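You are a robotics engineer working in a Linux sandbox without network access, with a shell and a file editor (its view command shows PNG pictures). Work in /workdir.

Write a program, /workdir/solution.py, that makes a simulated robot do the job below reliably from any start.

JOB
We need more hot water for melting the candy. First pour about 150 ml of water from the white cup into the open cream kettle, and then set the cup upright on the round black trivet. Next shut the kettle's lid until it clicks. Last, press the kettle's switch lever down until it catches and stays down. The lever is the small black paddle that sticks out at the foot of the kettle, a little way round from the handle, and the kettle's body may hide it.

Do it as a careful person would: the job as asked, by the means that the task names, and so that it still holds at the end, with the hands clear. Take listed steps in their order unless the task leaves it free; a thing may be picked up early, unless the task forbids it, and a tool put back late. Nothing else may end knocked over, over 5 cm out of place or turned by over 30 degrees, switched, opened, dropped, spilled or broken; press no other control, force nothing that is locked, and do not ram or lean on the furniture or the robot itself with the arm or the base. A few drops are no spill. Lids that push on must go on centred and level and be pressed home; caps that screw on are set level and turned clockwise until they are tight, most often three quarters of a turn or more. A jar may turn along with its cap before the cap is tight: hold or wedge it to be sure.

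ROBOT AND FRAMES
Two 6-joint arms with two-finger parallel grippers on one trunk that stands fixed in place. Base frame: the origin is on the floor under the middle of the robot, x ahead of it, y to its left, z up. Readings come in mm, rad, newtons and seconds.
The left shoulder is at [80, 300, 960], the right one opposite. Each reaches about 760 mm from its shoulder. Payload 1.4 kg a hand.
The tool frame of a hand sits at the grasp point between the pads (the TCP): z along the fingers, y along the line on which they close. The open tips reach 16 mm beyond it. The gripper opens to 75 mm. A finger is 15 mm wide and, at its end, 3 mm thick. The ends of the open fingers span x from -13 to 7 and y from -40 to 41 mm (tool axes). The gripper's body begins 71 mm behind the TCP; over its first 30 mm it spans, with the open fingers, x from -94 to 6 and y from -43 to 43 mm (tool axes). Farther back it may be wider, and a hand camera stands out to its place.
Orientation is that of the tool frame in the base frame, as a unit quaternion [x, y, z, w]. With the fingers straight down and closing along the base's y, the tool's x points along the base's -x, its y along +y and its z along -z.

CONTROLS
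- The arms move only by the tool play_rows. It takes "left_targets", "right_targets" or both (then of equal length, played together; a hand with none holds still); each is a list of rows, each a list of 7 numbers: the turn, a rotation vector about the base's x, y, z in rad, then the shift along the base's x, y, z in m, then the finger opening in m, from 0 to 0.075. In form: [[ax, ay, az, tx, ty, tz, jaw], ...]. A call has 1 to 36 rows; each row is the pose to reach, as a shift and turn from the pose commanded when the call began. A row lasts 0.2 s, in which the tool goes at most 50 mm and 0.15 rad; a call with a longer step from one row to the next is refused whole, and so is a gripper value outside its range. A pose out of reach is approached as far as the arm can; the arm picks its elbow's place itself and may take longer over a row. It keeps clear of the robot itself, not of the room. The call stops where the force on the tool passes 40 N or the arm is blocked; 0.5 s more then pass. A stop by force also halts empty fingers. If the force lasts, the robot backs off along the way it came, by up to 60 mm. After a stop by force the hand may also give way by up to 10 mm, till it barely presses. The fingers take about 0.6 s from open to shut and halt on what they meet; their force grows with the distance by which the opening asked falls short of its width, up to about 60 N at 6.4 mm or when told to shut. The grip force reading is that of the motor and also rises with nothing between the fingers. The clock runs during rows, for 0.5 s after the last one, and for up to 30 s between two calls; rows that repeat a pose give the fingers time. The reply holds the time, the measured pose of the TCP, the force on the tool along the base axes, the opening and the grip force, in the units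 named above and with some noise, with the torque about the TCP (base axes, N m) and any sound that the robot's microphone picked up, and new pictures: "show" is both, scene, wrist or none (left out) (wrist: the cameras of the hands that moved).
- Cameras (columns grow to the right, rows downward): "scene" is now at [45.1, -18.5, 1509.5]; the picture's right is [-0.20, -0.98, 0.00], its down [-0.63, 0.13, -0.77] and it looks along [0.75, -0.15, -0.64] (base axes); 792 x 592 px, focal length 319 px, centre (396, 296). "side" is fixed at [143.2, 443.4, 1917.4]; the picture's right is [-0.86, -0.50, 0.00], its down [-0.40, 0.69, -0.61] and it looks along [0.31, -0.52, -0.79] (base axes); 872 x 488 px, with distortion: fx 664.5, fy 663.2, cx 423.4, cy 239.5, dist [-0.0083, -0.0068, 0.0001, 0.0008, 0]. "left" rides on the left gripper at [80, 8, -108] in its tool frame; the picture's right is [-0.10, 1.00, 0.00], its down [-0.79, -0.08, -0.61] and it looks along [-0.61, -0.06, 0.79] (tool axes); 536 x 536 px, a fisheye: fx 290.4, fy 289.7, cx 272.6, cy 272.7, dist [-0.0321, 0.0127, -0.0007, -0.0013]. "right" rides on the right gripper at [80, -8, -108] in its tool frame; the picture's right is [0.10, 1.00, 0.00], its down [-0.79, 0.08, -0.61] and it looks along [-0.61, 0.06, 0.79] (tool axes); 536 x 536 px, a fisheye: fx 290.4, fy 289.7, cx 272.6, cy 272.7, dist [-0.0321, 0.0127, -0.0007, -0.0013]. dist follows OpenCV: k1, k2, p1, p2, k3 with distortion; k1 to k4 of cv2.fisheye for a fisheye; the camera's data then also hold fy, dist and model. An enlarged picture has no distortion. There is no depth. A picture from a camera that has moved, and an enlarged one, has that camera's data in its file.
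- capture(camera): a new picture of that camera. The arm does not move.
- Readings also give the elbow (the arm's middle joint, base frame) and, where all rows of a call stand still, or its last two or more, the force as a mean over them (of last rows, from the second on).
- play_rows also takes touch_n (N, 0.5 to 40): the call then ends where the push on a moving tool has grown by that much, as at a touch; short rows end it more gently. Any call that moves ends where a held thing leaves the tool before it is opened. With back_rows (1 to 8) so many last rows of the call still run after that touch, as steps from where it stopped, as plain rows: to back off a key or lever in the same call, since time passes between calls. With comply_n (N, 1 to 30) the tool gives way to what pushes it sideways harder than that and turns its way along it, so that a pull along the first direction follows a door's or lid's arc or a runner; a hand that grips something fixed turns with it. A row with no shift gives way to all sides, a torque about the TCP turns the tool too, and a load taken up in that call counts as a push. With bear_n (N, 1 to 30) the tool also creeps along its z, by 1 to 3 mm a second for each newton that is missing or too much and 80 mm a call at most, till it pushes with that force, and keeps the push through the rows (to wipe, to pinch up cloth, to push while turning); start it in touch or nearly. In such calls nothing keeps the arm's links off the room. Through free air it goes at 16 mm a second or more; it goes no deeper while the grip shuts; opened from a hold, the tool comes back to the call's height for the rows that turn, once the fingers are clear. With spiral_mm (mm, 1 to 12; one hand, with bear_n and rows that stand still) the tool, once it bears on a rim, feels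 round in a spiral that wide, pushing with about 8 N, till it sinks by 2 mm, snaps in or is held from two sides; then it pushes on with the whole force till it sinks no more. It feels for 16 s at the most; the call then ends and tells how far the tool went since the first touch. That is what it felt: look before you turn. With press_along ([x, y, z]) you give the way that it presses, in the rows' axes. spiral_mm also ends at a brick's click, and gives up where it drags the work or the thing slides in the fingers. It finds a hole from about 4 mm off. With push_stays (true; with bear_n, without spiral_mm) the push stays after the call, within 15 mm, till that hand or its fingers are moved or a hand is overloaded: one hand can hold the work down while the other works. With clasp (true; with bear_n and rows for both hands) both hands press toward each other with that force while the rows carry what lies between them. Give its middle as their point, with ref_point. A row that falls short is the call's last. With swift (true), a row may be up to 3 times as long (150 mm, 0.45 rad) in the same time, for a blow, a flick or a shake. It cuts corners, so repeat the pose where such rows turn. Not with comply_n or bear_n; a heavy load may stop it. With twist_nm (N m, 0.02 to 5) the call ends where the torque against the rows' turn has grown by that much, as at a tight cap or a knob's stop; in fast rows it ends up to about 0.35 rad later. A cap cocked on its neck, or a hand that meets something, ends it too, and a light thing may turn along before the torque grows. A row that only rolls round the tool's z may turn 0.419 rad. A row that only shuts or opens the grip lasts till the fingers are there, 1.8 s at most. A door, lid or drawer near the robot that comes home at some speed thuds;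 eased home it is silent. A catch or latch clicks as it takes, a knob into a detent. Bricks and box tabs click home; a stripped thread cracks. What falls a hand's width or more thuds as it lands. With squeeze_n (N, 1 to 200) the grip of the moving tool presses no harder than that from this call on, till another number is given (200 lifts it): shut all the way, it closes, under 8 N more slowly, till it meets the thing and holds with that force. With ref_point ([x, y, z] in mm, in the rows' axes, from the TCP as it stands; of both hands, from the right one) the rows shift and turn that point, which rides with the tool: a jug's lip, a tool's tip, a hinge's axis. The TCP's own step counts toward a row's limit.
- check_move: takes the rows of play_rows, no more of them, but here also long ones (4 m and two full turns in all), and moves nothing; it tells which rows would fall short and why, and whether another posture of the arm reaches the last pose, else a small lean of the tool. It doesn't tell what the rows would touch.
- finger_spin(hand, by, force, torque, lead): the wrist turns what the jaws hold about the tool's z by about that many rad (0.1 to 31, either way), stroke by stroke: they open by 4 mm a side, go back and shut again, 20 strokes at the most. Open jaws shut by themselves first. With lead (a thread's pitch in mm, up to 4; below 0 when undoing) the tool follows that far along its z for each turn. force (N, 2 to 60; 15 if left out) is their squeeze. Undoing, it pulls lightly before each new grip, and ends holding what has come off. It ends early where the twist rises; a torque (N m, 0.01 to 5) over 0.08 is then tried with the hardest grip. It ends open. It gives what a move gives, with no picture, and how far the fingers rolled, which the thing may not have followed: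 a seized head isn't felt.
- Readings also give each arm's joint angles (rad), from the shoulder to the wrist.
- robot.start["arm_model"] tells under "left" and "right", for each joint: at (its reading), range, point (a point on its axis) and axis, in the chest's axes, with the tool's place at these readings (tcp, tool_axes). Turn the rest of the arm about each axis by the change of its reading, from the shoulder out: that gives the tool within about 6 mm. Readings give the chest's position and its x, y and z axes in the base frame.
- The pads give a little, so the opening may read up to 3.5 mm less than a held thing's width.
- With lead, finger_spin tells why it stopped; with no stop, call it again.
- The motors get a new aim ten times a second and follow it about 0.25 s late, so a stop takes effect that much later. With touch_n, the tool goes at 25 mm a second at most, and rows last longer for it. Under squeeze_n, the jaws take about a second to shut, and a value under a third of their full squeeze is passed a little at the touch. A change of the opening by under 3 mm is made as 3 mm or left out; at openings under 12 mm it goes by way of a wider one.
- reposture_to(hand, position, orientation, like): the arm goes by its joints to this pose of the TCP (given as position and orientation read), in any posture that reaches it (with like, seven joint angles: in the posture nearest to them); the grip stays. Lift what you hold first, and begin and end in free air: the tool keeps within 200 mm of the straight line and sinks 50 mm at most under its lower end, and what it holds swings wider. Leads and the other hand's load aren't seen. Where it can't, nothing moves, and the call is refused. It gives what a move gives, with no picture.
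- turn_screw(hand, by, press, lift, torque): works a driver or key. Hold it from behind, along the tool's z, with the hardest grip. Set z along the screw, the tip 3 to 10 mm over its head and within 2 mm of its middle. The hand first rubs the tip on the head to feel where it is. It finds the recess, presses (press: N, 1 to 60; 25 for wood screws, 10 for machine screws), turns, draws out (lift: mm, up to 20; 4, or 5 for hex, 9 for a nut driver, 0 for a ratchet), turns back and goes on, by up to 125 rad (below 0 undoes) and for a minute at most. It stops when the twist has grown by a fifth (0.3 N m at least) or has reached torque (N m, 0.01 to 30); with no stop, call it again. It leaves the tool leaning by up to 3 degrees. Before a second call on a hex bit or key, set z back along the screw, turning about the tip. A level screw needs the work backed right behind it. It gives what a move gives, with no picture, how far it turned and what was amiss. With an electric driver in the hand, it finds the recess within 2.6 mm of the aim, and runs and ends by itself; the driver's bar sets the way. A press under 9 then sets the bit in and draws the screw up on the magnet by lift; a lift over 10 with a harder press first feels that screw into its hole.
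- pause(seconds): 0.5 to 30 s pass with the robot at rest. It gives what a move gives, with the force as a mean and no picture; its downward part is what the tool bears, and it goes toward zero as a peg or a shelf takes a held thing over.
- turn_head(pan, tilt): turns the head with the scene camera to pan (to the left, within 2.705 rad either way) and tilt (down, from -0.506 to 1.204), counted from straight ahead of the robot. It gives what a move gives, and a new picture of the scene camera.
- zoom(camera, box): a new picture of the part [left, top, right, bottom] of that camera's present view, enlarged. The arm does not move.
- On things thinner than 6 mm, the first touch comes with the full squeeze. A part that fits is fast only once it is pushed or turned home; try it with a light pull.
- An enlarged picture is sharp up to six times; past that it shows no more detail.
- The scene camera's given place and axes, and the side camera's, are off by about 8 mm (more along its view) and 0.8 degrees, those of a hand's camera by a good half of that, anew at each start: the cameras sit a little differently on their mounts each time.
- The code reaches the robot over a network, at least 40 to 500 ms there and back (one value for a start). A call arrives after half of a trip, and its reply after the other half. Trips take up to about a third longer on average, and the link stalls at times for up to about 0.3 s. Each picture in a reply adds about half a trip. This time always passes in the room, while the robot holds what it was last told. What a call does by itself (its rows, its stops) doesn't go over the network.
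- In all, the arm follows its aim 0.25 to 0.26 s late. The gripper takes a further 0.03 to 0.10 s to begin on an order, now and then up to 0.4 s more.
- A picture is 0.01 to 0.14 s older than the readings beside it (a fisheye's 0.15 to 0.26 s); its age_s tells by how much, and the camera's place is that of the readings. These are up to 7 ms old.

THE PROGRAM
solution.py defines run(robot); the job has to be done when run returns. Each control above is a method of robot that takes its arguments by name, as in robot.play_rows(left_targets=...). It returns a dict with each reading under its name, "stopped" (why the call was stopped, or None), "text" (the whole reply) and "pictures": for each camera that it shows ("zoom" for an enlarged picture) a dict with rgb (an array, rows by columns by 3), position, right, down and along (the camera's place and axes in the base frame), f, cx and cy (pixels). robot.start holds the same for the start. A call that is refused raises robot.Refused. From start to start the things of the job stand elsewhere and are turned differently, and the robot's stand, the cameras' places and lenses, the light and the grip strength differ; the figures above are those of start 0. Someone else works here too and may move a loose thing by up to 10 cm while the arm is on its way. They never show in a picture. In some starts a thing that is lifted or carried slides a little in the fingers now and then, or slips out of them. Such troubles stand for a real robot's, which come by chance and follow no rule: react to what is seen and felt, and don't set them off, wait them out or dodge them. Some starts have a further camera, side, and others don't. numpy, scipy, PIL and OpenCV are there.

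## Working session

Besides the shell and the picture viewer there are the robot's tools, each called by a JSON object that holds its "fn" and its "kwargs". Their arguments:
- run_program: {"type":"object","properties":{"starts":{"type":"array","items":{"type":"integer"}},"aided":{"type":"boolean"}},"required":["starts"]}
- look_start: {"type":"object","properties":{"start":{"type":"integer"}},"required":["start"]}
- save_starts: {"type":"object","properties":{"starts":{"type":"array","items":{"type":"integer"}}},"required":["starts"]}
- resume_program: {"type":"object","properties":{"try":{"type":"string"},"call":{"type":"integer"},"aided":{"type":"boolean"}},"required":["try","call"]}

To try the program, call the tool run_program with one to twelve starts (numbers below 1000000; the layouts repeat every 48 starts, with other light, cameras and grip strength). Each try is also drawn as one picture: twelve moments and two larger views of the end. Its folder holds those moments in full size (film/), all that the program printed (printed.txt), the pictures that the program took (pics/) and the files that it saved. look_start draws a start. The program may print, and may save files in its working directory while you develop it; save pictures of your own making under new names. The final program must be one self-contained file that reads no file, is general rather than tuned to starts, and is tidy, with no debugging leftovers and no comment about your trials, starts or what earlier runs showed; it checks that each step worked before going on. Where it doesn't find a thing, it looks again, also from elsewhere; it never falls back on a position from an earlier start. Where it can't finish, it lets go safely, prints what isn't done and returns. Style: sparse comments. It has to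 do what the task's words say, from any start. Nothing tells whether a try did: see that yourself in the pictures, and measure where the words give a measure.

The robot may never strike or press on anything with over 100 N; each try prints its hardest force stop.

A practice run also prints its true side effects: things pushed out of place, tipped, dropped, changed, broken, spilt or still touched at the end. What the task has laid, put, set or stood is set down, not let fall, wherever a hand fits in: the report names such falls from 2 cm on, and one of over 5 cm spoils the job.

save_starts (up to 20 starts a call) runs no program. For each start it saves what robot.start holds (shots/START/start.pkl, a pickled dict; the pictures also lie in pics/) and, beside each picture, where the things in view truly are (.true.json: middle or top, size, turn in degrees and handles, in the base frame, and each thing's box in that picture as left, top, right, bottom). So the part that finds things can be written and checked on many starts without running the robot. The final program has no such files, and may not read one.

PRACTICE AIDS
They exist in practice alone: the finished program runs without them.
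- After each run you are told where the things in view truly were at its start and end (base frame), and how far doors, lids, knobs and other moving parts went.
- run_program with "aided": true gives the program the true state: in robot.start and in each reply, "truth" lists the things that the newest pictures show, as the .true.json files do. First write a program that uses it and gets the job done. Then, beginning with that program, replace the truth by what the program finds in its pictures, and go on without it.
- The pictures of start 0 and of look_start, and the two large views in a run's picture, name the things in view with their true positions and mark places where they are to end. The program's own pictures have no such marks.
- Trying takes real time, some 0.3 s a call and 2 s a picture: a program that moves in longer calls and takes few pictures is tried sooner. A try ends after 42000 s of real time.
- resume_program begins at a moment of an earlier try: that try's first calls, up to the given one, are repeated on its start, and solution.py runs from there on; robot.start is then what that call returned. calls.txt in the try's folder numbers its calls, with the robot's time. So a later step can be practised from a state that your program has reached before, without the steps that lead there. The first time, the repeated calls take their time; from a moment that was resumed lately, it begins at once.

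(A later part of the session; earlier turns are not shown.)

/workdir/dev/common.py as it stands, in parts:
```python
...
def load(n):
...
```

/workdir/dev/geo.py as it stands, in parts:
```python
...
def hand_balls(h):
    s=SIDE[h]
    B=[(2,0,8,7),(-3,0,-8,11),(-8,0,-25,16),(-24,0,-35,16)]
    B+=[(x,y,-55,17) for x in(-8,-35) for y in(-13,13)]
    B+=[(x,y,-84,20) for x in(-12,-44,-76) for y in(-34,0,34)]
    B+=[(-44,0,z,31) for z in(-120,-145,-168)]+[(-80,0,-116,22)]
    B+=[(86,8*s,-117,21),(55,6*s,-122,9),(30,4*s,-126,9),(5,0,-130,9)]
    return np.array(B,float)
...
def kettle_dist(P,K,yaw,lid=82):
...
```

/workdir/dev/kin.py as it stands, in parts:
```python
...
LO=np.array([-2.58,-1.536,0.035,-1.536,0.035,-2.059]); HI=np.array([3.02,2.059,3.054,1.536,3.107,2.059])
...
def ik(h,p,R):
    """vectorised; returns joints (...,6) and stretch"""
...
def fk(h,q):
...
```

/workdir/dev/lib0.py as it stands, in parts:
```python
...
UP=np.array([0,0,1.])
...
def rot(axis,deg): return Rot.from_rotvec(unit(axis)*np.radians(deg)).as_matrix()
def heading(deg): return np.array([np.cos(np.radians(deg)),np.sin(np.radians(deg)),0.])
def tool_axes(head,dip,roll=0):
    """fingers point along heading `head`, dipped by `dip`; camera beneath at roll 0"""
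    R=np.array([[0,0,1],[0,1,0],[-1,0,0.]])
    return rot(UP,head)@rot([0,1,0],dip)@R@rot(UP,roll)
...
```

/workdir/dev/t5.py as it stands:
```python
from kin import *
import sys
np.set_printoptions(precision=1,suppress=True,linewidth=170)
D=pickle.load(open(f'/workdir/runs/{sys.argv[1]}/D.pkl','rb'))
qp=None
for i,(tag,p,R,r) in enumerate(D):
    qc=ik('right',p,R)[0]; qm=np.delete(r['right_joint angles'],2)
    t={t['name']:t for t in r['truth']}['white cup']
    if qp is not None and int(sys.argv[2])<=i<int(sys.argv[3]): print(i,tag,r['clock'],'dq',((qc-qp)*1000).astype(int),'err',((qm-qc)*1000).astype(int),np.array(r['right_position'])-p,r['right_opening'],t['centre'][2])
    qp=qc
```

{"fn": "run_program", "kwargs": {"starts": [4,14,22], "aided": true}}

```text
start 4: the program ran to its end; ended at 117 s after 85 calls; force stops 0; side effects: white cup is still touched; picture: runs/013_start4/film.png
truly, at the start (base frame, mm): white cup middle [425.0, -117.0, 958.0], turned -120.0 degrees; kettle middle [600.0, 130.0, 1024.0], turned 110.0 degrees; trivet middle [622.0, -289.0, 919.0], turned -66.0 degrees; kettle lid middle [592.0, 150.0, 1182.0], turned to 82.0 degrees (shut 0.0, open 82.0); kettle switch middle [683.0, 185.0, 948.0], turned to 0.0 degrees (shut 0.0, open 14.0); oven temperature dial middle [365.0, 403.0, 816.0], turned to -0.0 degrees (shut 0.0, open 260.0); hob four zone key middle [472.0, 443.0, 916.0], slid to -0.0 (shut 0.0, open 2.0); hob three zone key middle [472.0, 483.0, 916.0], slid to -0.0 (shut 0.0, open 2.0); hob two zone key middle [472.0, 523.0, 916.0], slid to -0.0 (shut 0.0, open 2.0); hob one zone key middle [472.0, 563.0, 916.0], slid to -0.0 (shut 0.0, open 2.0); kettle base middle [611.0, 100.0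, 921.0], turned -71.0 degrees; hob plus key middle [472.0, 623.0, 916.0], slid to -0.0 (shut 0.0, open 2.0); hob minus key middle [472.0, 663.0, 916.0], slid to -0.0 (shut 0.0, open 2.0); hob power key middle [472.0, 703.0, 916.0], slid to -0.0 (shut 0.0, open 2.0)
truly, at the end (base frame, mm): white cup middle [465.0, -209.0, 1008.0], turned -118.0 degrees; kettle middle [600.0, 130.0, 1024.0], turned 110.0 degrees; trivet middle [622.0, -289.0, 919.0], turned -66.0 degrees; kettle lid middle [592.0, 150.0, 1182.0], turned to 82.0 degrees (shut 0.0, open 82.0); kettle switch middle [683.0, 185.0, 948.0], turned to 0.0 degrees (shut 0.0, open 14.0); oven temperature dial middle [365.0, 403.0, 816.0], turned to -0.0 degrees (shut 0.0, open 260.0); hob four zone key middle [472.0, 443.0, 916.0], slid to -0.0 (shut 0.0, open 2.0); hob three zone key middle [472.0, 483.0, 916.0], slid to -0.0 (shut 0.0, open 2.0); hob two zone key middle [472.0, 523.0, 916.0], slid to -0.0 (shut 0.0, open 2.0); hob one zone key middle [472.0, 563.0, 916.0], slid to -0.0 (shut 0.0, open 2.0); sponge middle [790.0, -320.0, 926.0]; kettle base middle [611.0, 100.0, 921.0], turned -71.0 degrees; hob plus key middle [472.0, 623.0, 916.0], slid to -0.0 (shut 0.0, open 2.0); hob minus key middle [472.0, 663.0, 916.0], slid to -0.0 (shut 0.0, open 2.0); dish soap middle [898.0, -320.0, 1022.0], turned -90.0 degrees; hob power key middle [472.0, 703.0, 916.0], slid to -0.0 (shut 0.0, open 2.0)
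truly, parts that move: kettle lid turns from 0 (shut) to 82 (open) degrees: 82 at the start, 82 to 82 on the way, 82 at the end; kettle switch turns from 0 (shut) to 14 (open) degrees: 0 at the start, 0 to 0 on the way, 0 at the end; oven temperature dial turns from 0 (shut) to 260 (open) degrees: -0 at the start, -0 to -0 on the way, -0 at the end; hob four zone key slides from 0 (shut) to 2 (open) mm: -0 at the start, -0 to -0 on the way, -0 at the end; hob three zone key slides from 0 (shut) to 2 (open) mm: -0 at the start, -0 to -0 on the way, -0 at the end; hob two zone key slides from 0 (shut) to 2 (open) mm: -0 at the start, -0 to -0 on the way, -0 at the end; hob one zone key slides from 0 (shut) to 2 (open) mm: -0 at the start, -0 to -0 on the way, -0 at the end; hob plus key slides from 0 (shut) to 2 (open) mm: -0 at the start, -0 to -0 on the way, -0 at the end
40.2 8.2 1043.0 10 [29. 41. 24.]
45.3 8.2 1029.0 17 [31. 39. 23.]
50.7 8.2 1048.0 15 [27. 39. 25.]
55.8 8.2 1029.0 8 [30. 38. 24.]
60.9 8.2 1048.0 11 [29. 40. 24.]
65.9 8.2 1034.0 20 [32. 35. 24.]
71.0 8.2 1061.0 13 [27. 38. 25.]
76.1 7.7 1045.0 12 [27. 36. 27.]
81.2 7.7 1040.0 26 [31. 34. 28.]
86.2 7.7 1034.0 10 [28. 40. 26.]
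91.3 7.7 1032.0 9 [29. 36. 27.]
96.4 7.7 1034.0 15 [30. 41. 27.]
101.7 7.7 1010.0 18 [30. 39. 27.]
106.8 7.7 1024.0 14 [29. 34. 27.]
111.8 6.8 1038.0 16 [27. 37. 29.]
117.0 6.8 1008.0 20 [27. 42. 30.]

start 14: the program ran to its end; ended at 138 s after 85 calls; force stops 0; side effects: white cup is still touched; picture: runs/013_start14/film.png
truly, at the start (base frame, mm): white cup middle [422.0, -158.0, 958.0], turned 84.0 degrees; kettle middle [600.0, 30.0, 1024.0], turned 110.0 degrees; trivet middle [502.0, -348.0, 919.0], turned -87.0 degrees; kettle lid middle [592.0, 50.0, 1182.0], turned to 82.0 degrees (shut 0.0, open 82.0); kettle switch middle [683.0, 85.0, 948.0], turned to 0.0 degrees (shut 0.0, open 14.0); oven temperature dial middle [365.0, 303.0, 816.0], turned to 0.0 degrees (shut 0.0, open 260.0); hob four zone key middle [472.0, 343.0, 916.0], slid to -0.0 (shut 0.0, open 2.0); hob one zone key middle [472.0, 463.0, 916.0], slid to -0.0 (shut 0.0, open 2.0); hob plus key middle [472.0, 523.0, 916.0], slid to -0.0 (shut 0.0, open 2.0); hob minus key middle [472.0, 563.0, 916.0], slid to -0.0 (shut 0.0, open 2.0); hob power key middle [472.0, 603.0, 916.0], slid to -0.0 (shut 0.0, open 2.0); oven mode dial middle [365.0, 643.0, 816.0], turned to -0.0 degrees (shut 0.0, open 270.0); oven door middle [394.0, 473.0, 530.0], turned to -0.0 degrees (shut 0.0, open 88.0); kettle base middle [611.0, 0.0, 921.0], turned -71.0 degrees; kitchen unit cupboard door middle [427.0, -105.0, 515.0], turned to 0.0 degrees (shut 0.0, open 94.0)
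truly, at the end (base frame, mm): white cup middle [451.0, -257.0, 1013.0], turned 87.0 degrees; kettle middle [600.0, 30.0, 1024.0], turned 110.0 degrees; trivet middle [502.0, -348.0, 919.0], turned -87.0 degrees; kettle lid middle [592.0, 50.0, 1182.0], turned to 82.0 degrees (shut 0.0, open 82.0); kettle switch middle [683.0, 85.0, 948.0], turned to 0.0 degrees (shut 0.0, open 14.0); oven temperature dial middle [365.0, 303.0, 816.0], turned to 0.0 degrees (shut 0.0, open 260.0); hob four zone key middle [472.0, 343.0, 916.0], slid to -0.0 (shut 0.0, open 2.0); hob one zone key middle [472.0, 463.0, 916.0], slid to -0.0 (shut 0.0, open 2.0); hob plus key middle [472.0, 523.0, 916.0], slid to -0.0 (shut 0.0, open 2.0); hob minus key middle [472.0, 563.0, 916.0], slid to -0.0 (shut 0.0, open 2.0); kettle base middle [611.0, 0.0, 921.0], turned -71.0 degrees; hob power key middle [472.0, 603.0, 916.0], slid to -0.0 (shut 0.0, open 2.0); oven mode dial middle [365.0, 643.0, 816.0], turned to -0.0 degrees (shut 0.0, open 270.0); sponge middle [790.0, -420.0, 926.0]; oven door middle [394.0, 473.0, 530.0], turned to -0.0 degrees (shut 0.0, open 88.0)
truly, parts that move: kettle lid turns from 0 (shut) to 82 (open) degrees: 82 at the start, 82 to 82 on the way, 82 at the end; kettle switch turns from 0 (shut) to 14 (open) degrees: 0 at the start, 0 to 0 on the way, 0 at the end; oven temperature dial turns from 0 (shut) to 260 (open) degrees: 0 at the start, 0 to 0 on the way, 0 at the end; hob four zone key slides from 0 (shut) to 2 (open) mm: -0 at the start, -0 to -0 on the way, -0 at the end; hob one zone key slides from 0 (shut) to 2 (open) mm: -0 at the start, -0 to -0 on the way, -0 at the end; hob plus key slides from 0 (shut) to 2 (open) mm: -0 at the start, -0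 to -0 on the way, -0 at the end; hob minus key slides from 0 (shut) to 2 (open) mm: -0 at the start, -0 to -0 on the way, -0 at the end; hob power key slides from 0 (shut) to 2 (open) mm: -0 at the start, -0 to -0 on the way, -0 at the end
46.4 7.8 1043.0 5 [32. 42. 19.]
52.4 7.8 1028.0 10 [33. 41. 18.]
58.5 7.8 1045.0 7 [32. 41. 18.]
64.6 7.8 1026.0 9 [34. 40. 20.]
70.7 7.8 1046.0 2 [33. 41. 19.]
76.7 7.8 1036.0 11 [34. 41. 18.]
82.9 7.4 1060.0 11 [33. 41. 19.]
88.9 7.4 1046.0 9 [33. 39. 18.]
95.0 7.4 1043.0 14 [33. 40. 18.]
101.1 7.4 1033.0 10 [34. 40. 19.]
107.1 7.4 1030.0 8 [35. 39. 20.]
113.2 7.4 1034.0 6 [34. 41. 20.]
119.3 7.4 1010.0 10 [34. 39. 20.]
125.3 7.4 1024.0 5 [34. 39. 19.]
131.5 7.4 1038.0 3 [35. 38. 19.]
137.7 7.4 1013.0 11 [33. 41. 20.]

start 22: the program ran to its end; ended at 113 s after 85 calls; force stops 0; side effects: white cup is still touched; picture: runs/013_start22/film.png
truly, at the start (base frame, mm): white cup middle [415.0, -125.0, 958.0], turned -168.0 degrees; kettle middle [600.0, 130.0, 1024.0], turned 110.0 degrees; trivet middle [601.0, -281.0, 919.0], turned -86.0 degrees; kettle lid middle [592.0, 150.0, 1182.0], turned to 82.0 degrees (shut 0.0, open 82.0); kettle switch middle [683.0, 185.0, 948.0], turned to 0.0 degrees (shut 0.0, open 14.0); oven temperature dial middle [365.0, 403.0, 816.0], turned to -0.0 degrees (shut 0.0, open 260.0); hob four zone key middle [472.0, 443.0, 916.0], slid to -0.0 (shut 0.0, open 2.0); hob three zone key middle [472.0, 483.0, 916.0], slid to -0.0 (shut 0.0, open 2.0); hob two zone key middle [472.0, 523.0, 916.0], slid to -0.0 (shut 0.0, open 2.0); hob one zone key middle [472.0, 563.0, 916.0], slid to -0.0 (shut 0.0, open 2.0); kettle base middle [611.0, 100.0, 921.0], turned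 -71.0 degrees; hob plus key middle [472.0, 623.0, 916.0], slid to -0.0 (shut 0.0, open 2.0); hob minus key middle [472.0, 663.0, 916.0], slid to -0.0 (shut 0.0, open 2.0); hob power key middle [472.0, 703.0, 916.0], slid to -0.0 (shut 0.0, open 2.0)
truly, at the end (base frame, mm): white cup middle [459.0, -220.0, 1001.0], turned -171.0 degrees; kettle middle [600.0, 130.0, 1024.0], turned 110.0 degrees; trivet middle [601.0, -281.0, 919.0], turned -86.0 degrees; kettle lid middle [592.0, 150.0, 1182.0], turned to 82.0 degrees (shut 0.0, open 82.0); kettle switch middle [683.0, 185.0, 948.0], turned to 0.0 degrees (shut 0.0, open 14.0); oven temperature dial middle [365.0, 403.0, 816.0], turned to -0.0 degrees (shut 0.0, open 260.0); hob four zone key middle [472.0, 443.0, 916.0], slid to -0.0 (shut 0.0, open 2.0); hob three zone key middle [472.0, 483.0, 916.0], slid to -0.0 (shut 0.0, open 2.0); hob two zone key middle [472.0, 523.0, 916.0], slid to -0.0 (shut 0.0, open 2.0); hob one zone key middle [472.0, 563.0, 916.0], slid to -0.0 (shut 0.0, open 2.0); sponge middle [790.0, -320.0, 926.0]; kettle base middle [611.0, 100.0, 921.0], turned -71.0 degrees; hob plus key middle [472.0, 623.0, 916.0], slid to -0.0 (shut 0.0, open 2.0); hob minus key middle [472.0, 663.0, 916.0], slid to -0.0 (shut 0.0, open 2.0); hob power key middle [472.0, 703.0, 916.0], slid to -0.0 (shut 0.0, open 2.0); dish soap middle [898.0, -320.0, 1022.0], turned -90.0 degrees
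truly, parts that move: kettle lid turns from 0 (shut) to 82 (open) degrees: 82 at the start, 82 to 82 on the way, 82 at the end; kettle switch turns from 0 (shut) to 14 (open) degrees: 0 at the start, 0 to 0 on the way, 0 at the end; oven temperature dial turns from 0 (shut) to 260 (open) degrees: -0 at the start, -0 to -0 on the way, -0 at the end; hob four zone key slides from 0 (shut) to 2 (open) mm: -0 at the start, -0 to -0 on the way, -0 at the end; hob three zone key slides from 0 (shut) to 2 (open) mm: -0 at the start, -0 to -0 on the way, -0 at the end; hob two zone key slides from 0 (shut) to 2 (open) mm: -0 at the start, -0 to -0 on the way, -0 at the end; hob one zone key slides from 0 (shut) to 2 (open) mm: -0 at the start, -0 to -0 on the way, -0 at the end; hob plus key slides from 0 (shut) to 2 (open) mm: -0 at the start, -0 to -0 on the way, -0 at the end
39.1 7.2 1039.0 7 [34. 39. 24.]
44.0 7.2 1026.0 12 [34. 37. 23.]
48.9 7.2 1040.0 5 [35. 38. 25.]
53.9 7.2 1025.0 11 [34. 36. 23.]
58.8 7.2 1042.0 2 [34. 38. 25.]
63.7 7.2 1032.0 10 [35. 37. 24.]
68.6 7.2 1055.0 8 [35. 38. 24.]
73.5 6.8 1039.0 4 [34. 35. 27.]
78.4 6.8 1038.0 16 [34. 36. 27.]
83.3 6.8 1029.0 11 [33. 38. 27.]
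88.2 6.1 1028.0 8 [30. 37. 30.]
93.1 6.1 1031.0 13 [31. 38. 31.]
98.0 6.1 1006.0 17 [32. 37. 30.]
102.9 5.3 1014.0 11 [31. 35. 35.]
107.9 5.3 1032.0 12 [30. 36. 35.]
112.8 5.3 1001.0 18 [31. 38. 35.]
```

```bash
cd /workdir/dev; python3 t5.py 013_start22 0 90 | cut -c1-170
```

```text
1 free 5.7 dq [-24 -28  66 -76 -34  21] err [ 6  7 -9 13 11 -2] [ 0.2  0.2 -1.5] 30.0 958.0
2 free 6.9 dq [-24 -25  64 -77 -34  23] err [ 3  2  0  6  1 -7] [-0.9  0.3 -1.5] 30.0 958.0
3 free 8.1 dq [-24 -22  63 -79 -33  25] err [ 4  6 -5  6  4 -8] [ 0.2  0.6 -2.1] 30.0 958.0
4 free 9.3 dq [-24 -19  61 -81 -33  28] err [ 4  5 -6  6  4 -5] [ 0.2  1.  -1.8] 30.0 958.0
5 free 10.7 dq [ -24   50 -122  155    3  -92] err [  5  -5  10 -11   1  10] [-1.5  2.5 -0.5] 30.0 958.0
6 free 12.0 dq [ -19   57 -125  147   15  -90] err [  6  -9  14 -11  -1  10] [-1.9  2.4 -1.1] 30.0 958.0
7 free 13.2 dq [ -15   63 -128  140   25  -86] err [  7  -9  15 -12   0   9] [-1.9  2.8 -1.5] 30.0 958.0
8 free 14.6 dq [ -11   68 -130  133   35  -82] err [  5 -12  15  -8  -1   5] [-2.7  2.3  0.2] 30.0 958.0
9 free 15.9 dq [  24  -85  140 -130    9   51] err [-2  8 -8  9 -3 -8] [ 0.7 -1.2 -2. ] 30.0 958.0
10 free 17.1 dq [  28  -79  130 -127   17   51] err [-4  7 -7 10 -3 -3] [ 0.3 -1.2 -2. ] 30.0 958.0
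11 free 18.3 dq [  33  -73  122 -125   25   50] err [ 3  2  0  4  5 -1] [-0.3  0.2 -2.1] 30.0 958.0
12 free 19.6 dq [  38  -66  116 -124   35   48] err [ 3  8 -9 12  2 -4] [ 0.3  0.4 -1.3] 30.0 958.0
13 free 20.8 dq [ 43 142 -44  38 -33  57] err [  1  -4  10 -11  10  -3] [ 0.2 -0.9 -1.7] 30.0 958.0
14 free 21.8 dq [  0  10 -20  22  -6  -1] err [  3  -6  10 -12   9   0] [-0.1 -0.6 -0.9] 30.0 958.0
15 free 23.8 dq [  12   19  144 -161   10    2] err [ -1 -14  -2   8   0  -2] [-1.3 -1.4  4.4] 30.0 958.0
16 free 24.9 dq [  3  10  11 -20   7   2] err [ -5 -13   0   4  -5  -2] [-0.7 -1.3  4.2] 30.0 958.0
17 free 26.5 dq [-9  0 -4  7  0 -4] err [  4 -14   2  -2  -1   6] [-1.3  2.   4.9] 7.6 958.0
18 x 30.1 dq [  -8  -11 -350  368   -4  -12] err [ 4  9 35 55  9 -3] [-13.9  -5.2 -27.9] 7.2 1012.0
19 x 33.1 dq [-238  -74   89 -109 -220 -108] err [ 5 25 18 76 27 -5] [-11.6  -3.7 -31.6] 7.2 1021.0
20 x 34.2 dq [ -5 -19  12  -9  -9 -22] err [ 5 28 13 83 26 -3] [-11.1  -3.7 -31.4] 7.2 1025.0
21 load 35.4 dq [-35   0 -22  49 -74 -85] err [ 4 24 33 55 31 -2] [ -9.7  -3.7 -34.1] 7.2 1024.0
22 load 36.6 dq [-35   3 -28  57 -71 -89] err [ 8 20 39 49 35 -1] [ -9.7  -3.4 -33.3] 7.2 1027.0
23 load 37.9 dq [-34   8 -33  65 -68 -95] err [ 8 14 33 51 34  0] [-10.2  -2.1 -28.3] 7.2 1034.0
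24 load 39.1 dq [ -33   12  -39   74  -63 -101] err [ 7  8 36 41 35 -1] [ -9.2  -2.9 -25.6] 7.2 1039.0
25 load 40.3 dq [ 41  10  29 -90  29  35] err [ 5 10 14 64 28 -9] [ -9.9  -2.9 -20.8] 7.2 1041.0
26 load 41.5 dq [ 38  15  25 -87  30  30] err [ 6 10 12 77 29 -9] [-11.   -3.3 -23.2] 7.2 1036.0
27 load 42.8 dq [ 36  19  20 -85  30  25] err [ 0 13  8 81 16 -7] [-11.   -3.7 -23.8] 7.2 1032.0
28 load 44.0 dq [ 34  23  16 -82  29  21] err [ 0 12 12 86 18 -9] [-11.6  -4.  -27.1] 7.2 1026.0
29 load 45.2 dq [-65   0 -26  70 -79  10] err [  9  13  39  57  35 -10] [-10.8  -2.6 -32.6] 7.2 1023.0
30 load 46.4 dq [-66   7 -32  76 -79   2] err [ 10  11  33  52  42 -10] [ -9.3  -2.2 -27.7] 7.2 1030.0
31 load 47.6 dq [-66  15 -38  83 -77  -7] err [ 9  3 44 37 47 -5] [ -9.1  -2.3 -26.7] 7.2 1034.0
32 load 48.9 dq [-66  23 -46  92 -74 -18] err [ 6  5 36 35 48 -8] [ -7.4  -3.5 -24.3] 7.2 1040.0
33 load 50.1 dq [ 62 -45  31   0 104  -1] err [-2 23 19 35 22 -9] [ -4.   -4.4 -22.3] 7.2 1038.0
34 load 51.4 dq [ 69 -40  26   1 110   0] err [  3  25  19  36  29 -10] [ -4.4  -3.3 -23.5] 7.2 1033.0
35 load 52.6 dq [ 75 -33  21   3 115   3] err [ 0 24 19 43 18 -8] [ -6.   -3.9 -23.8] 7.2 1029.0
36 load 53.9 dq [ 80 -26  17   6 119   5] err [-1 24 20 54 10 -7] [ -8.7  -3.5 -25.2] 7.2 1025.0
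37 load 55.1 dq [-46  17 -15 -20 -57  14] err [  7  14  28  69  28 -14] [-13.5  -3.8 -28. ] 7.2 1027.0
38 load 56.3 dq [-44  19 -16 -21 -55  18] err [  9   8  34  67  32 -11] [-14.   -3.  -28.8] 7.2 1032.0
39 load 57.5 dq [-41  21 -16 -23 -53  22] err [  5  10  31  69  33 -16] [-12.7  -3.2 -29.5] 7.2 1037.0
40 load 58.8 dq [-38  22 -17 -25 -50  26] err [ 10  13  28  71  40 -18] [-12.1  -2.1 -29.8] 7.2 1042.0
41 load 60.0 dq [ 32 -51  83 -83   2  44] err [  1  27  18  64  31 -16] [ -7.   -4.7 -29.9] 7.2 1040.0
42 load 61.3 dq [ 34 -47  79 -84   7  44] err [  2  26  13  78  27 -18] [ -8.1  -3.6 -30.4] 7.2 1039.0
43 load 62.5 dq [ 37 -44  76 -84  12  43] err [ -1  28  13  81  22 -21] [ -7.2  -4.9 -31.9] 7.2 1036.0
44 load 63.7 dq [ 40 -40  72 -84  17  42] err [  0  26  19  84  18 -22] [ -7.8  -4.9 -33.8] 7.2 1032.0
45 load 65.0 dq [-57  27 -75 117 -19   6] err [  9   6  39  57  33 -18] [-10.1  -2.2 -30.2] 7.2 1039.0
46 load 66.2 dq [-56  36 -82 118 -16   1] err [  9   6  38  53  40 -17] [ -9.9  -2.6 -28.9] 7.2 1044.0
47 load 67.4 dq [-55  45 -89 119 -13  -3] err [  6   9  33  50  37 -13] [ -9.4  -3.  -26.4] 7.2 1050.0
48 load 68.6 dq [-53  53 -97 120  -9  -7] err [  5   4  40  33  39 -12] [ -8.2  -3.5 -24.8] 7.2 1055.0
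49 load 69.8 dq [  8  -8  17 -20  37  16] err [  1  13  24  52  30 -22] [ -8.7  -3.9 -23.5] 7.2 1053.0
50 load 71.1 dq [  9  -8  17 -19  38  15] err [ -1  21  14  59  29 -21] [ -8.1  -4.8 -23.6] 7.2 1050.0
51 load 72.3 dq [  9  -7  16 -18  38  15] err [  0  25  15  58  23 -21] [ -8.1  -3.9 -24.7] 6.8 1044.0
52 load 73.5 dq [  9  -6  15 -17  38  14] err [  0  24  19  62  26 -23] [ -9.4  -4.1 -27. ] 6.8 1039.0
53 load 74.8 dq [  37  -55   89 -116   -4   29] err [  0  22  19  73  29 -22] [ -9.9  -5.1 -29.3] 6.8 1039.0
54 load 76.0 dq [  39  -48   85 -119    1   28] err [  3  27  12  87  31 -21] [ -9.7  -4.7 -31.7] 6.8 1039.0
55 load 77.2 dq [  42  -41   81 -122    6   26] err [ -2  26  16  91  23 -24] [ -9.4  -5.6 -34.7] 6.8 1038.0
56 load 78.4 dq [  44  -33   77 -125   11   23] err [  0  24  16  99  19 -20] [ -9.3  -4.4 -36.7] 6.8 1038.0
57 load 79.6 dq [ -12   85 -124  141  -24 -129] err [ 7 10 39 67 34 -4] [-11.2  -3.3 -34.5] 6.8 1035.0
58 load 80.9 dq [  -4   89 -131  144   -5 -129] err [ 8  4 47 49 25 -2] [-12.7  -1.7 -31.7] 6.8 1032.0
59 load 82.1 dq [   1   93 -137  144   11 -125] err [ 5 10 36 52 22  0] [-11.7  -2.5 -28. ] 6.8 1030.0
60 load 83.3 dq [   6   97 -143  142   26 -119] err [ 1 10 36 39 13  0] [-10.9  -2.5 -25.3] 6.8 1029.0
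61 load 84.5 dq [ 57 -22  31 -50 105 133] err [ 0 29 17 57  8 -7] [ -8.7  -3.4 -28.1] 6.5 1026.0
62 load 85.8 dq [ 59 -12  17 -33 111 127] err [ 1 32 17 70 14 -9] [-10.5  -4.2 -31.4] 6.5 1024.0
63 load 87.0 dq [ 60  -2   3 -17 114 122] err [ 0 31 17 72  9 -9] [-10.9  -4.6 -31.7] 6.5 1026.0
64 load 88.2 dq [ 60   8  -9  -1 115 120] err [ -1  23  29  66   1 -15] [-12.   -5.4 -31.6] 6.1 1028.0
65 load 89.4 dq [-60 -46  59 -48 -50 -61] err [ 5 27 23 73 10 -3] [-12.4  -2.3 -32.9] 6.1 1028.0
66 load 90.7 dq [-64 -40  52 -45 -57 -59] err [ 9 34 11 86 19 -1] [-12.1  -1.2 -33.1] 6.1 1029.0
67 load 91.9 dq [-68 -33  45 -43 -63 -58] err [10 28 22 78 22  1] [-12.6  -0.9 -35.3] 6.1 1029.0
68 load 93.1 dq [-72 -27  39 -41 -70 -56] err [ 9 34  9 89 27  2] [-11.1  -0.7 -34.8] 6.1 1031.0
69 load 94.3 dq [ 12 -15  38 -29   7 -17] err [ 2 30 16 88 12 -1] [-12.1  -1.8 -35.3] 6.1 1025.0
70 load 95.6 dq [ 12 -14  37 -29   7 -17] err [ 1 30 15 89 13 -1] [-12.6  -3.  -35.2] 6.1 1019.0
71 load 96.8 dq [ 12 -14  37 -29   7 -17] err [ 1 30 14 92 10 -3] [-12.8  -2.8 -35.1] 6.1 1013.0
72 load 98.0 dq [ 12 -13  36 -28   7 -17] err [-1 30 16 89  6  2] [-12.7  -2.9 -36.1] 6.1 1006.0
73 load 99.2 dq [  8 -10  -8  40 -36  65] err [  6  27  25  69  28 -11] [-10.7  -3.9 -34.8] 5.7 1008.0
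74 load 100.5 dq [  7 -10  -4  33 -38  65] err [ -1  30  30  63  20 -15] [-10.1  -5.3 -35.8] 5.7 1009.0
75 load 101.7 dq [  7 -10   0  25 -39  65] err [ -2  31  30  66  24 -14] [-10.   -6.6 -36.9] 5.7 1010.0
76 load 102.9 dq [  7 -10   3  18 -40  66] err [  3  31  26  67  31 -21] [ -9.8  -5.5 -34.6] 5.3 1014.0
77 load 104.1 dq [ 28  37 -51   9  76   3] err [ -1   9  39  64  14 -16] [-13.9  -5.7 -32.1] 5.3 1022.0
78 load 105.4 dq [ 26  39 -53  10  74   2] err [  1  12  36  68  16 -17] [-13.5  -5.3 -32.4] 5.3 1025.0
79 load 106.7 dq [ 24  42 -56  12  73   1] err [  0  14  39  68   8 -12] [-13.8  -5.2 -34.5] 5.3 1027.0
80 load 107.9 dq [ 23  44 -58  13  72   0] err [ 2 14 34 73  9 -9] [-14.5  -4.  -33.4] 5.3 1032.0
81 load 109.1 dq [ -49  -14   52  -49  -92 -102] err [11 29 13 93 24 -3] [-13.4  -1.6 -34.7] 5.3 1023.0
82 load 110.4 dq [ -50   -7   43  -40  -95 -101] err [15 32 16 87 31  0] [-12.8  -0.3 -35.9] 5.3 1014.0
83 load 111.6 dq [ -51    0   34  -30  -96 -103] err [ 7 28 14 88 25  2] [-12.5  -1.9 -33.8] 5.3 1008.0
84 load 112.8 dq [ -51    6   25  -20  -95 -105] err [ 6 21 22 79 23  3] [-13.3  -1.4 -32.5] 5.3 1001.0
```

View /workdir/runs/013_start22/film.png

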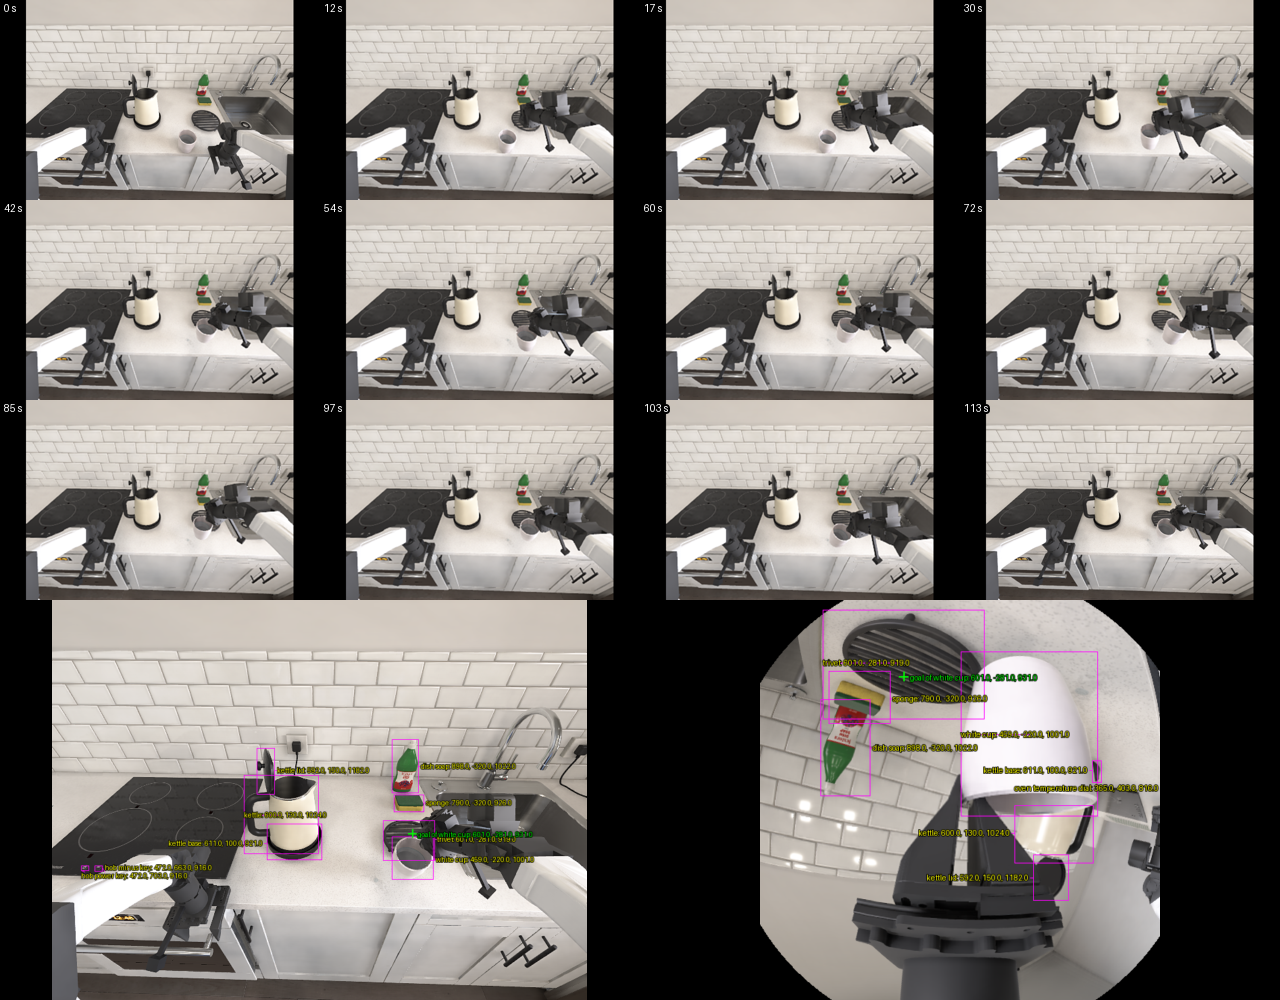

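```bash
cd /workdir/dev; cat > t6.py <<'E'
from kin import *
import sys
np.set_printoptions(precision=0,suppress=True,linewidth=170)
Ds=[pickle.load(open(f'/workdir/runs/{a}/D.pkl','rb')) for a in sys.argv[1:]]
for i in range(16,len(Ds[0])):
    o=[]
    for D in Ds:
        tag,p,R,r=D[i]; t={t['name']:t for t in r['truth']}['white cup']
        a=np.array(r['right_position']); A=Rot.from_quat(r['right_orientation']).as_matrix()
        o.append('%5.1f %.1f %4.1f %s'%(r['clock'],r['right_opening'],r['right_grasp_force'],((np.array(t['centre'])-a)@A).round().astype(int)))
    if i<22 or 44<i<66 or i>72: print(i,' | '.join(o))
print(Ds[0][51][3]['text'])
E
python3 t6.py 013_start4 013_start14 013_start22
```

```text
16  25.4 30.3  0.1 [35 36 16] |  29.4 30.3  0.0 [35 35 16] |  24.9 30.0  0.1 [35 36 15]
17  27.1 13.4 52.6 [34 35 14] |  31.3 7.8 49.6 [33 41 19] |  26.5 7.6 52.8 [32 40 22]
18  31.0 8.2 53.5 [31 36 24] |  35.5 7.8 50.2 [34 41 19] |  30.1 7.2 53.2 [33 40 24]
19  34.0 8.2 53.0 [30 39 25] |  39.0 7.8 50.1 [34 41 20] |  33.1 7.2 52.8 [34 39 24]
20  35.1 8.2 53.4 [31 38 24] |  40.3 7.8 49.9 [33 41 19] |  34.2 7.2 53.1 [34 38 24]
21  36.4 8.2 53.3 [30 39 25] |  41.8 7.8 50.0 [34 42 19] |  35.4 7.2 52.7 [34 38 24]
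45  67.2 8.2 53.2 [30 37 25] |  78.2 7.4 49.8 [33 42 19] |  65.0 7.2 53.5 [34 39 24]
46  68.5 8.2 52.9 [30 38 25] |  79.8 7.4 49.8 [33 41 18] |  66.2 7.2 52.8 [35 38 24]
47  69.8 8.2 53.4 [29 37 26] |  81.3 7.4 50.2 [33 41 19] |  67.4 7.2 53.2 [34 38 25]
48  71.0 8.2 53.1 [27 38 25] |  82.9 7.4 49.4 [33 41 19] |  68.6 7.2 52.9 [35 38 24]
49  72.3 8.2 53.1 [28 38 25] |  84.4 7.4 50.0 [33 40 19] |  69.8 7.2 53.0 [35 36 24]
50  73.6 8.2 53.4 [28 36 25] |  85.9 7.4 50.4 [33 39 18] |  71.1 7.2 52.8 [35 36 24]
51  74.8 7.7 53.3 [27 36 27] |  87.4 7.4 50.2 [33 39 18] |  72.3 6.8 53.2 [34 35 27]
52  76.1 7.7 52.8 [27 36 27] |  88.9 7.4 49.9 [33 39 18] |  73.5 6.8 52.8 [34 35 27]
53  77.4 7.7 53.1 [28 35 27] |  90.4 7.4 49.8 [33 39 19] |  74.8 6.8 52.9 [34 35 27]
54  78.6 7.7 53.0 [29 35 27] |  92.0 7.4 49.9 [33 39 18] |  76.0 6.8 52.8 [33 36 27]
55  79.9 7.7 52.7 [30 34 27] |  93.5 7.4 50.7 [34 39 18] |  77.2 6.8 52.2 [33 36 28]
56  81.2 7.7 53.2 [31 34 28] |  95.0 7.4 50.1 [33 40 18] |  78.4 6.8 53.6 [34 36 27]
57  82.4 7.7 53.1 [30 37 27] |  96.5 7.4 50.1 [33 41 18] |  79.6 6.8 53.4 [33 38 27]
58  83.7 7.7 52.8 [29 39 27] |  98.0 7.4 50.3 [34 40 19] |  80.9 6.8 53.1 [33 38 27]
59  85.0 7.7 53.3 [28 40 27] |  99.6 7.4 50.5 [33 40 19] |  82.1 6.8 52.6 [34 38 27]
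60  86.2 7.7 52.7 [28 40 26] | 101.1 7.4 49.9 [34 40 19] |  83.3 6.8 53.1 [33 38 27]
61  87.5 7.7 53.2 [30 38 26] | 102.6 7.4 50.5 [35 40 20] |  84.5 6.5 52.9 [32 36 31]
62  88.8 7.7 52.7 [29 37 27] | 104.1 7.4 50.5 [35 39 20] |  85.8 6.5 52.9 [32 37 31]
63  90.1 7.7 53.0 [29 37 27] | 105.6 7.4 49.9 [34 39 20] |  87.0 6.5 53.3 [31 37 31]
64  91.3 7.7 52.9 [29 36 27] | 107.1 7.4 50.5 [35 39 20] |  88.2 6.1 52.7 [30 37 30]
65  92.6 7.7 52.4 [29 39 27] | 108.7 7.4 50.0 [35 41 20] |  89.4 6.1 53.2 [31 39 30]
73 102.9 7.7 53.2 [30 39 27] | 120.8 7.4 50.4 [34 39 20] |  99.2 5.7 52.8 [31 36 33]
74 104.2 7.7 52.9 [30 37 27] | 122.3 7.4 50.0 [34 39 20] | 100.5 5.7 52.8 [30 36 34]
75 105.5 7.7 53.0 [30 36 27] | 123.8 7.4 50.0 [34 40 20] | 101.7 5.7 53.3 [30 36 35]
76 106.8 7.7 53.2 [29 34 27] | 125.3 7.4 50.5 [34 39 19] | 102.9 5.3 53.6 [31 35 35]
77 108.0 7.0 52.7 [27 36 30] | 126.8 7.4 49.6 [34 40 19] | 104.1 5.3 53.1 [30 36 35]
78 109.3 6.8 52.9 [27 36 30] | 128.3 7.4 50.1 [35 39 19] | 105.4 5.3 53.4 [30 36 35]
79 110.5 6.8 53.1 [27 36 30] | 129.8 7.4 49.9 [34 39 19] | 106.7 5.3 52.0 [30 37 35]
80 111.8 6.8 53.2 [27 37 29] | 131.5 7.4 50.1 [35 38 19] | 107.9 5.3 53.6 [30 36 35]
81 113.1 6.8 53.3 [28 40 31] | 133.0 7.4 50.3 [34 41 20] | 109.1 5.3 53.7 [30 38 34]
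82 114.5 6.8 52.4 [28 41 31] | 134.6 7.4 49.8 [34 41 20] | 110.4 5.3 52.6 [30 38 35]
83 115.7 6.8 52.9 [28 41 30] | 136.2 7.4 49.8 [34 41 20] | 111.6 5.3 53.2 [31 39 34]
84 117.0 6.8 52.6 [27 42 30] | 137.7 7.4 49.8 [33 41 20] | 112.8 5.3 53.2 [31 38 35]
clock: 74.8
left_position: [302.1, 297.8, 895.3]
left_orientation: [0.005, 1.0, -0.003, -0.006]
left_ft_force: [0.0, -0.6, 0.0]
left_torque: [0.0, -0.02, -0.02]
left_opening: 75.0
left_grasp_force: 0.0
left_joint angles: [0.005, 0.122, 0.0, 2.04, 0.991, 1.564, -0.005]
left_elbow: [112.0, 299.9, 1222.1]
right_position: [436.0, -267.3, 1082.2]
right_orientation: [-0.118, 0.892, 0.139, 0.414]
right_ft_force: [2.5, -2.0, -0.6]
right_torque: [-0.18, 0.01, 0.09]
right_opening: 7.7
right_grasp_force: 53.3
right_joint angles: [-0.072, -0.134, 0.0, 1.758, 0.686, 1.162, -0.154]
right_elbow: [44.1, -299.0, 1222.0]
right joints allow a turn about the tool's z of: [2.269, -1.92]
chest position: [-0.0, 0.1, 960.1]
chest axes: [[1.0, 0.0, -0.0001], [0.0, 1.0, 0.0], [0.0001, 0.0, 1.0]]
head pan, tilt: [-0.12, 0.688]
```

```bash
cd /workdir/dev; cat > t7.py <<'E'
from geo import *
import sys
def pinchc(al,L,s):
    a=np.radians(al); R=tool_axes(90*s,al)
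    chord=L*np.cos(a)+9*np.sin(a); r=(np.sqrt(39.8**2-chord**2/4)+43.5)/2
    return np.array([r,-s*chord/2,0])-R@[7,0,12-L],R
rim=np.array([heading(a)*r+[0,0,z] for a in range(0,360,24) for z,r in((0,44),(-25,44),(-50,44),(-72,41),(-93,36))])
def Rz(a): return Rot.from_rotvec(np.radians(a)[:,None]*UP).as_matrix()
def ev(x,K,h,th,g,G,B,land,clr):
    C=Rz(x[:,0])@rot([0,1,0],th)@Rz(-x[:,1])
    lip=np.c_[K[0]+x[:,2],K[1]+x[:,3],1122+x[:,4]]
    O=lip-(C@Rz(x[:,1]))[:,:,0]*42
    p=O+C@g; R=C@G; q,d=ik(h,p,R)
    jm=np.minimum(q-LO,HI-q)[:,[0,1,3,4,5]].min(-1)
    cd=kettle_dist(O[:,None]+np.einsum('kij,nj->kni',C,rim),K,110).min(-1)
    cl=(kettle_dist(p[:,None]+np.einsum('kij,nj->kni',R,B[:,:3]),K,110)-B[:,3]).min(-1)
    f=Rz(x[:,0])[:,:2,0]
    lr=np.maximum(np.hypot(*x[:,2:4].T),np.hypot(*(x[:,2:4]+f*2.2*np.sqrt(abs(x[:,4:5]))).T))
    P=lambda v:np.maximum(v,0)
    return d+1000*P(.12-jm)+20*(P(clr-cd)+P(clr+3-cl)+P(lr-land)),d
rng=np.random.default_rng(0)
for K in [(561,50),(561,100),(561,150),(611,0),(611,100),(611,150),(611,200),(661,50)]:
  for h in('right','left'):
    B=hand_balls(h)
    for al in(35,50,70):
      out=[]
      for s in(1,-1):
        g,G=pinchc(al,38,s); res=[]
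        for th in(44,76):
          x=rng.uniform([0,60,-28,-28,15],[360,300,28,28,90],(3000,5)); sg=np.array([15,15,8,8,10.])
          for it in range(12):
            c,d=ev(x,K,h,th,g,G,B,28,12); i=np.argsort(c)[:30]; b=(c[i[0]],x[i[0]])
            x=np.r_[x[i],np.repeat(x[i],10,0)+rng.normal(size=(300,5))*sg]; sg*=.8
          res.append(b)
        out.append((max(r[0] for r in res),s,res))
      m,s,res=min(out,key=lambda o:o[0])
      print(K,h[0],al,'%+d'%s,' | '.join('%.0f %s'%(c,x.round().astype(int)) for c,x in res),' other s %.0f'%max(o[0] for o in out))
E
time python3 t7.py
```

```text
(561, 50) r 35 +1 457 [183 264   1 -21  65] | 390 [176 237  -8 -20  28]  other s 463
(561, 50) r 50 +1 501 [191 274   5 -22  64] | 401 [194 259  -7 -18  29]  other s 592
(561, 50) r 70 +1 568 [201 308   9 -20  64] | 433 [195 277  -7 -17  29]  other s 643
(561, 50) l 35 +1 435 [141 257 -10 -24  66] | 402 [129 238 -13 -23 102]  other s 467
(561, 50) l 50 +1 474 [139 267 -10 -26  65] | 405 [166 252 -13 -17  29]  other s 502
(561, 50) l 70 +1 548 [148 273 -10 -19  64] | 429 [166 267 -12 -18  29]  other s 565
(561, 100) r 35 +1 482 [190 266   6 -22  64] | 418 [178 238  -7 -21  28]  other s 486
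(561, 100) r 50 +1 524 [194 278   7 -22  64] | 428 [193 259  -7 -18  29]  other s 533
(561, 100) r 70 +1 590 [207 313  10 -18  64] | 458 [202 278 -10 -14  30]  other s 668
(561, 100) l 35 +1 415 [141 257 -10 -25  66] | 368 [157 245 -14 -17  29]  other s 459
(561, 100) l 50 +1 457 [140 266 -10 -26  64] | 387 [159 254  -5 -25  52]  other s 484
(561, 100) l 70 +1 531 [148 273 -10 -21  64] | 406 [165 267 -11 -20  28]  other s 553
(561, 150) r 35 +1 509 [191 265   5 -22  64] | 448 [181 237  -6 -22  27]  other s 514
(561, 150) r 50 +1 551 [201 277   9 -20  64] | 458 [195 259  -6 -19  29]  other s 558
(561, 150) r 70 +1 615 [210 313  11 -19  65] | 486 [200 278  -9 -16  29]  other s 627
(561, 150) l 35 +1 398 [144 258 -10 -23  65] | 342 [157 245 -13 -17  31]  other s 447
(561, 150) l 50 +1 442 [148 268 -10 -22  64] | 355 [162 253  -8 -23  31]  other s 475
(561, 150) l 70 +1 517 [150 275 -10 -20  65] | 385 [164 268 -11 -20  28]  other s 544
(611, 0) r 35 +1 470 [180 265   0 -22  65] | 405 [167 236 -11 -20  27]  other s 479
(611, 0) r 50 +1 513 [185 276   3 -22  64] | 415 [188 257 -12 -13  29]  other s 599
(611, 0) r 70 +1 580 [195 310   6 -19  64] | 446 [190 278 -11 -14  29]  other s 648
(611, 0) l 35 +1 491 [141 258 -11 -24  67] | 460 [124 233 -15 -23 102]  other s 518
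(611, 0) l 50 +1 528 [138 265  -8 -25  63] | 471 [167 252 -13 -16  31]  other s 545
(611, 0) l 70 +1 600 [148 273 -10 -20  65] | 488 [161 267  -9 -22  32]  other s 612
(611, 100) r 35 +1 515 [183 262   2 -22  64] | 455 [176 236 -10 -19  28]  other s 520
(611, 100) r 50 +1 557 [192 276   6 -22  64] | 464 [191 259  -9 -16  30]  other s 566
(611, 100) r 70 +1 621 [199 307   8 -21  64] | 492 [198 277  -9 -15  29]  other s 634
(611, 100) l 35 +1 449 [137 257 -11 -25  68] | 406 [157 248 -12 -21  29]  other s 488
(611, 100) l 50 +1 490 [147 269  -9 -23  65] | 414 [163 254  -9 -22  28]  other s 517
(611, 100) l 70 +1 563 [147 271  -9 -17  64] | 445 [159 264  -6 -25  33]  other s 585
(611, 150) r 35 +1 541 [189 265   3 -21  64] | 483 [177 234  -8 -21  27]  other s 552
(611, 150) r 50 +1 582 [193 274   7 -22  64] | 493 [195 257 -11 -13  30]  other s 590
(611, 150) r 70 +1 646 [204 313   9 -20  64] | 519 [201 277  -9 -15  29]  other s 678
(611, 150) l 35 +1 434 [147 258 -10 -19  66] | 382 [155 243 -14 -18  29]  other s 482
(611, 150) l 50 +1 476 [151 269  -9 -21  65] | 392 [164 253 -11 -20  28]  other s 510
(611, 150) l 70 +1 550 [156 278  -8 -21  64] | 423 [162 266  -9 -23  28]  other s 576
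(611, 200) r 35 +1 570 [191 265   4 -21  65] | 514 [180 232  -9 -18  28]  other s 575
(611, 200) r 50 +1 610 [199 278   8 -20  64] | 523 [198 256 -10 -15  29]  other s 630
(611, 200) r 70 +1 673 [206 308  10 -19  64] | 548 [200 278  -8 -16  29]  other s 688
(611, 200) l 35 +1 422 [146 258 -11 -21  65] | 364 [156 243 -13 -19  27]  other s 479
(611, 200) l 50 +1 465 [152 271  -9 -22  64] | 375 [164 253 -11 -20  28]  other s 503
(611, 200) l 70 +1 540 [152 277  -9 -21  64] | 410 [170 267 -13 -13  30]  other s 571
(661, 50) r 35 +1 528 [181 263   1 -22  64] | 469 [171 235 -10 -19  27]  other s 562
(661, 50) r 50 +1 569 [183 273   3 -22  64] | 478 [188 256 -12 -12  29]  other s 598
(661, 50) r 70 +1 633 [198 310   7 -20  64] | 505 [195 276 -11 -14  29]  other s 702
(661, 50) l 35 +1 504 [140 258 -10 -25  67] | 470 [157 246 -14 -17  28]  other s 542
(661, 50) l 50 +1 542 [141 267  -9 -26  64] | 478 [164 252 -11 -20  30]  other s 567
(661, 50) l 70 +1 614 [147 272 -11 -18  67] | 498 [166 268 -13 -16  31]  other s 632
real	2m3.840s
user	1m53.638s
sys	0m9.776s
```

```bash
cd /workdir/dev; cat > t8.py <<'E'
from kin import *
np.set_printoptions(precision=1,suppress=True,linewidth=170)
def lever(h,q,pt):
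    Q=q+np.r_[np.zeros((1,6)),np.eye(6)*1e-4]; p,R,_=fk(h,Q); z=(p+R@pt)[:,2]; return -(z[1:]-z[0])/1e-4/1000
for run in ('013_start4','013_start14','013_start22','012_start15'):
  D=pickle.load(open(f'/workdir/runs/{run}/D.pkl','rb'))
  X=[];Y=[];qp=None;s=np.zeros(6)
  for tag,p,R,r in D:
    qc=ik('right',p,R)[0]; qm=np.delete(r['right_joint angles'],2)
    if qp is not None:
        s=np.clip(s+(qm-qp)/0.004,-1,1)
        if tag!='x' and (tag=='free' or r['right_opening']>2):
            l=tag=='load'; X.append(np.c_[lever('right',qm,np.array([32,39,22.]))*l,s*(1-l),s*l,np.ones(6)]); Y.append(qm-qc)
    qp=qm
  X=np.array(X);Y=np.array(Y)*1000; print(run)
  for j in range(6):
    c=np.linalg.lstsq(X[:,j],Y[:,j],rcond=1e-6)[0]; print('  J',j+1,c,'rms %.1f'%np.std(Y[:,j]-X[:,j]@c),'lever %.2f'%X[-1,j,0])
E
python3 t8.py
```

```text
013_start4
  J 1 [ 0.  -2.9 -4.1  2.7] rms 2.3 lever -0.00
  J 2 [63.9 -9.1 -8.1  0.3] rms 5.2 lever 0.38
  J 3 [58.7 -9.1 -9.2  0.5] rms 4.9 lever 0.40
  J 4 [447.5 -10.1  -9.9   1.1] rms 3.9 lever 0.15
  J 5 [520.5  -3.1  -7.    0.5] rms 4.4 lever 0.04
  J 6 [448.3  -6.1  -4.8   0.8] rms 2.6 lever -0.02
013_start14
  J 1 [-0.  -2.3 -3.4  3. ] rms 2.3 lever -0.00
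  J 2 [55.3 -8.8 -8.6  1.2] rms 4.3 lever 0.37
  J 3 [ 56.4 -12.   -8.8   2.4] rms 6.1 lever 0.40
  J 4 [460.7 -10.2  -8.1  -1.7] rms 5.4 lever 0.14
  J 5 [485.6  -2.8  -6.4   2.2] rms 3.9 lever 0.05
  J 6 [522.4  -6.9  -5.2   2.3] rms 3.3 lever -0.02
013_start22
  J 1 [-0.  -2.7 -3.8  4.1] rms 2.6 lever -0.00
  J 2 [63.8 -8.  -8.  -2.2] rms 4.2 lever 0.37
  J 3 [60.1 -8.8 -9.5  4.3] rms 5.3 lever 0.40
  J 4 [495.7  -9.6  -9.9  -2.7] rms 4.6 lever 0.15
  J 5 [451.9  -2.7  -5.9   2.9] rms 4.2 lever 0.04
  J 6 [431.3  -6.5  -5.5   3.5] rms 3.0 lever -0.02
012_start15
  J 1 [ 0.  -4.2  0.   0.3] rms 2.2 lever -0.00
  J 2 [ 0.  -7.9  0.   0.6] rms 4.4 lever 0.00
  J 3 [ 0.  -7.3  0.  -0.8] rms 6.1 lever 0.00
  J 4 [  0.  -10.3   0.    1.6] rms 6.7 lever 0.00
  J 5 [ 0.  -6.1  0.   0.1] rms 3.2 lever 0.00
  J 6 [ 0.  -5.   0.  -0.7] rms 3.1 lever -0.00
```

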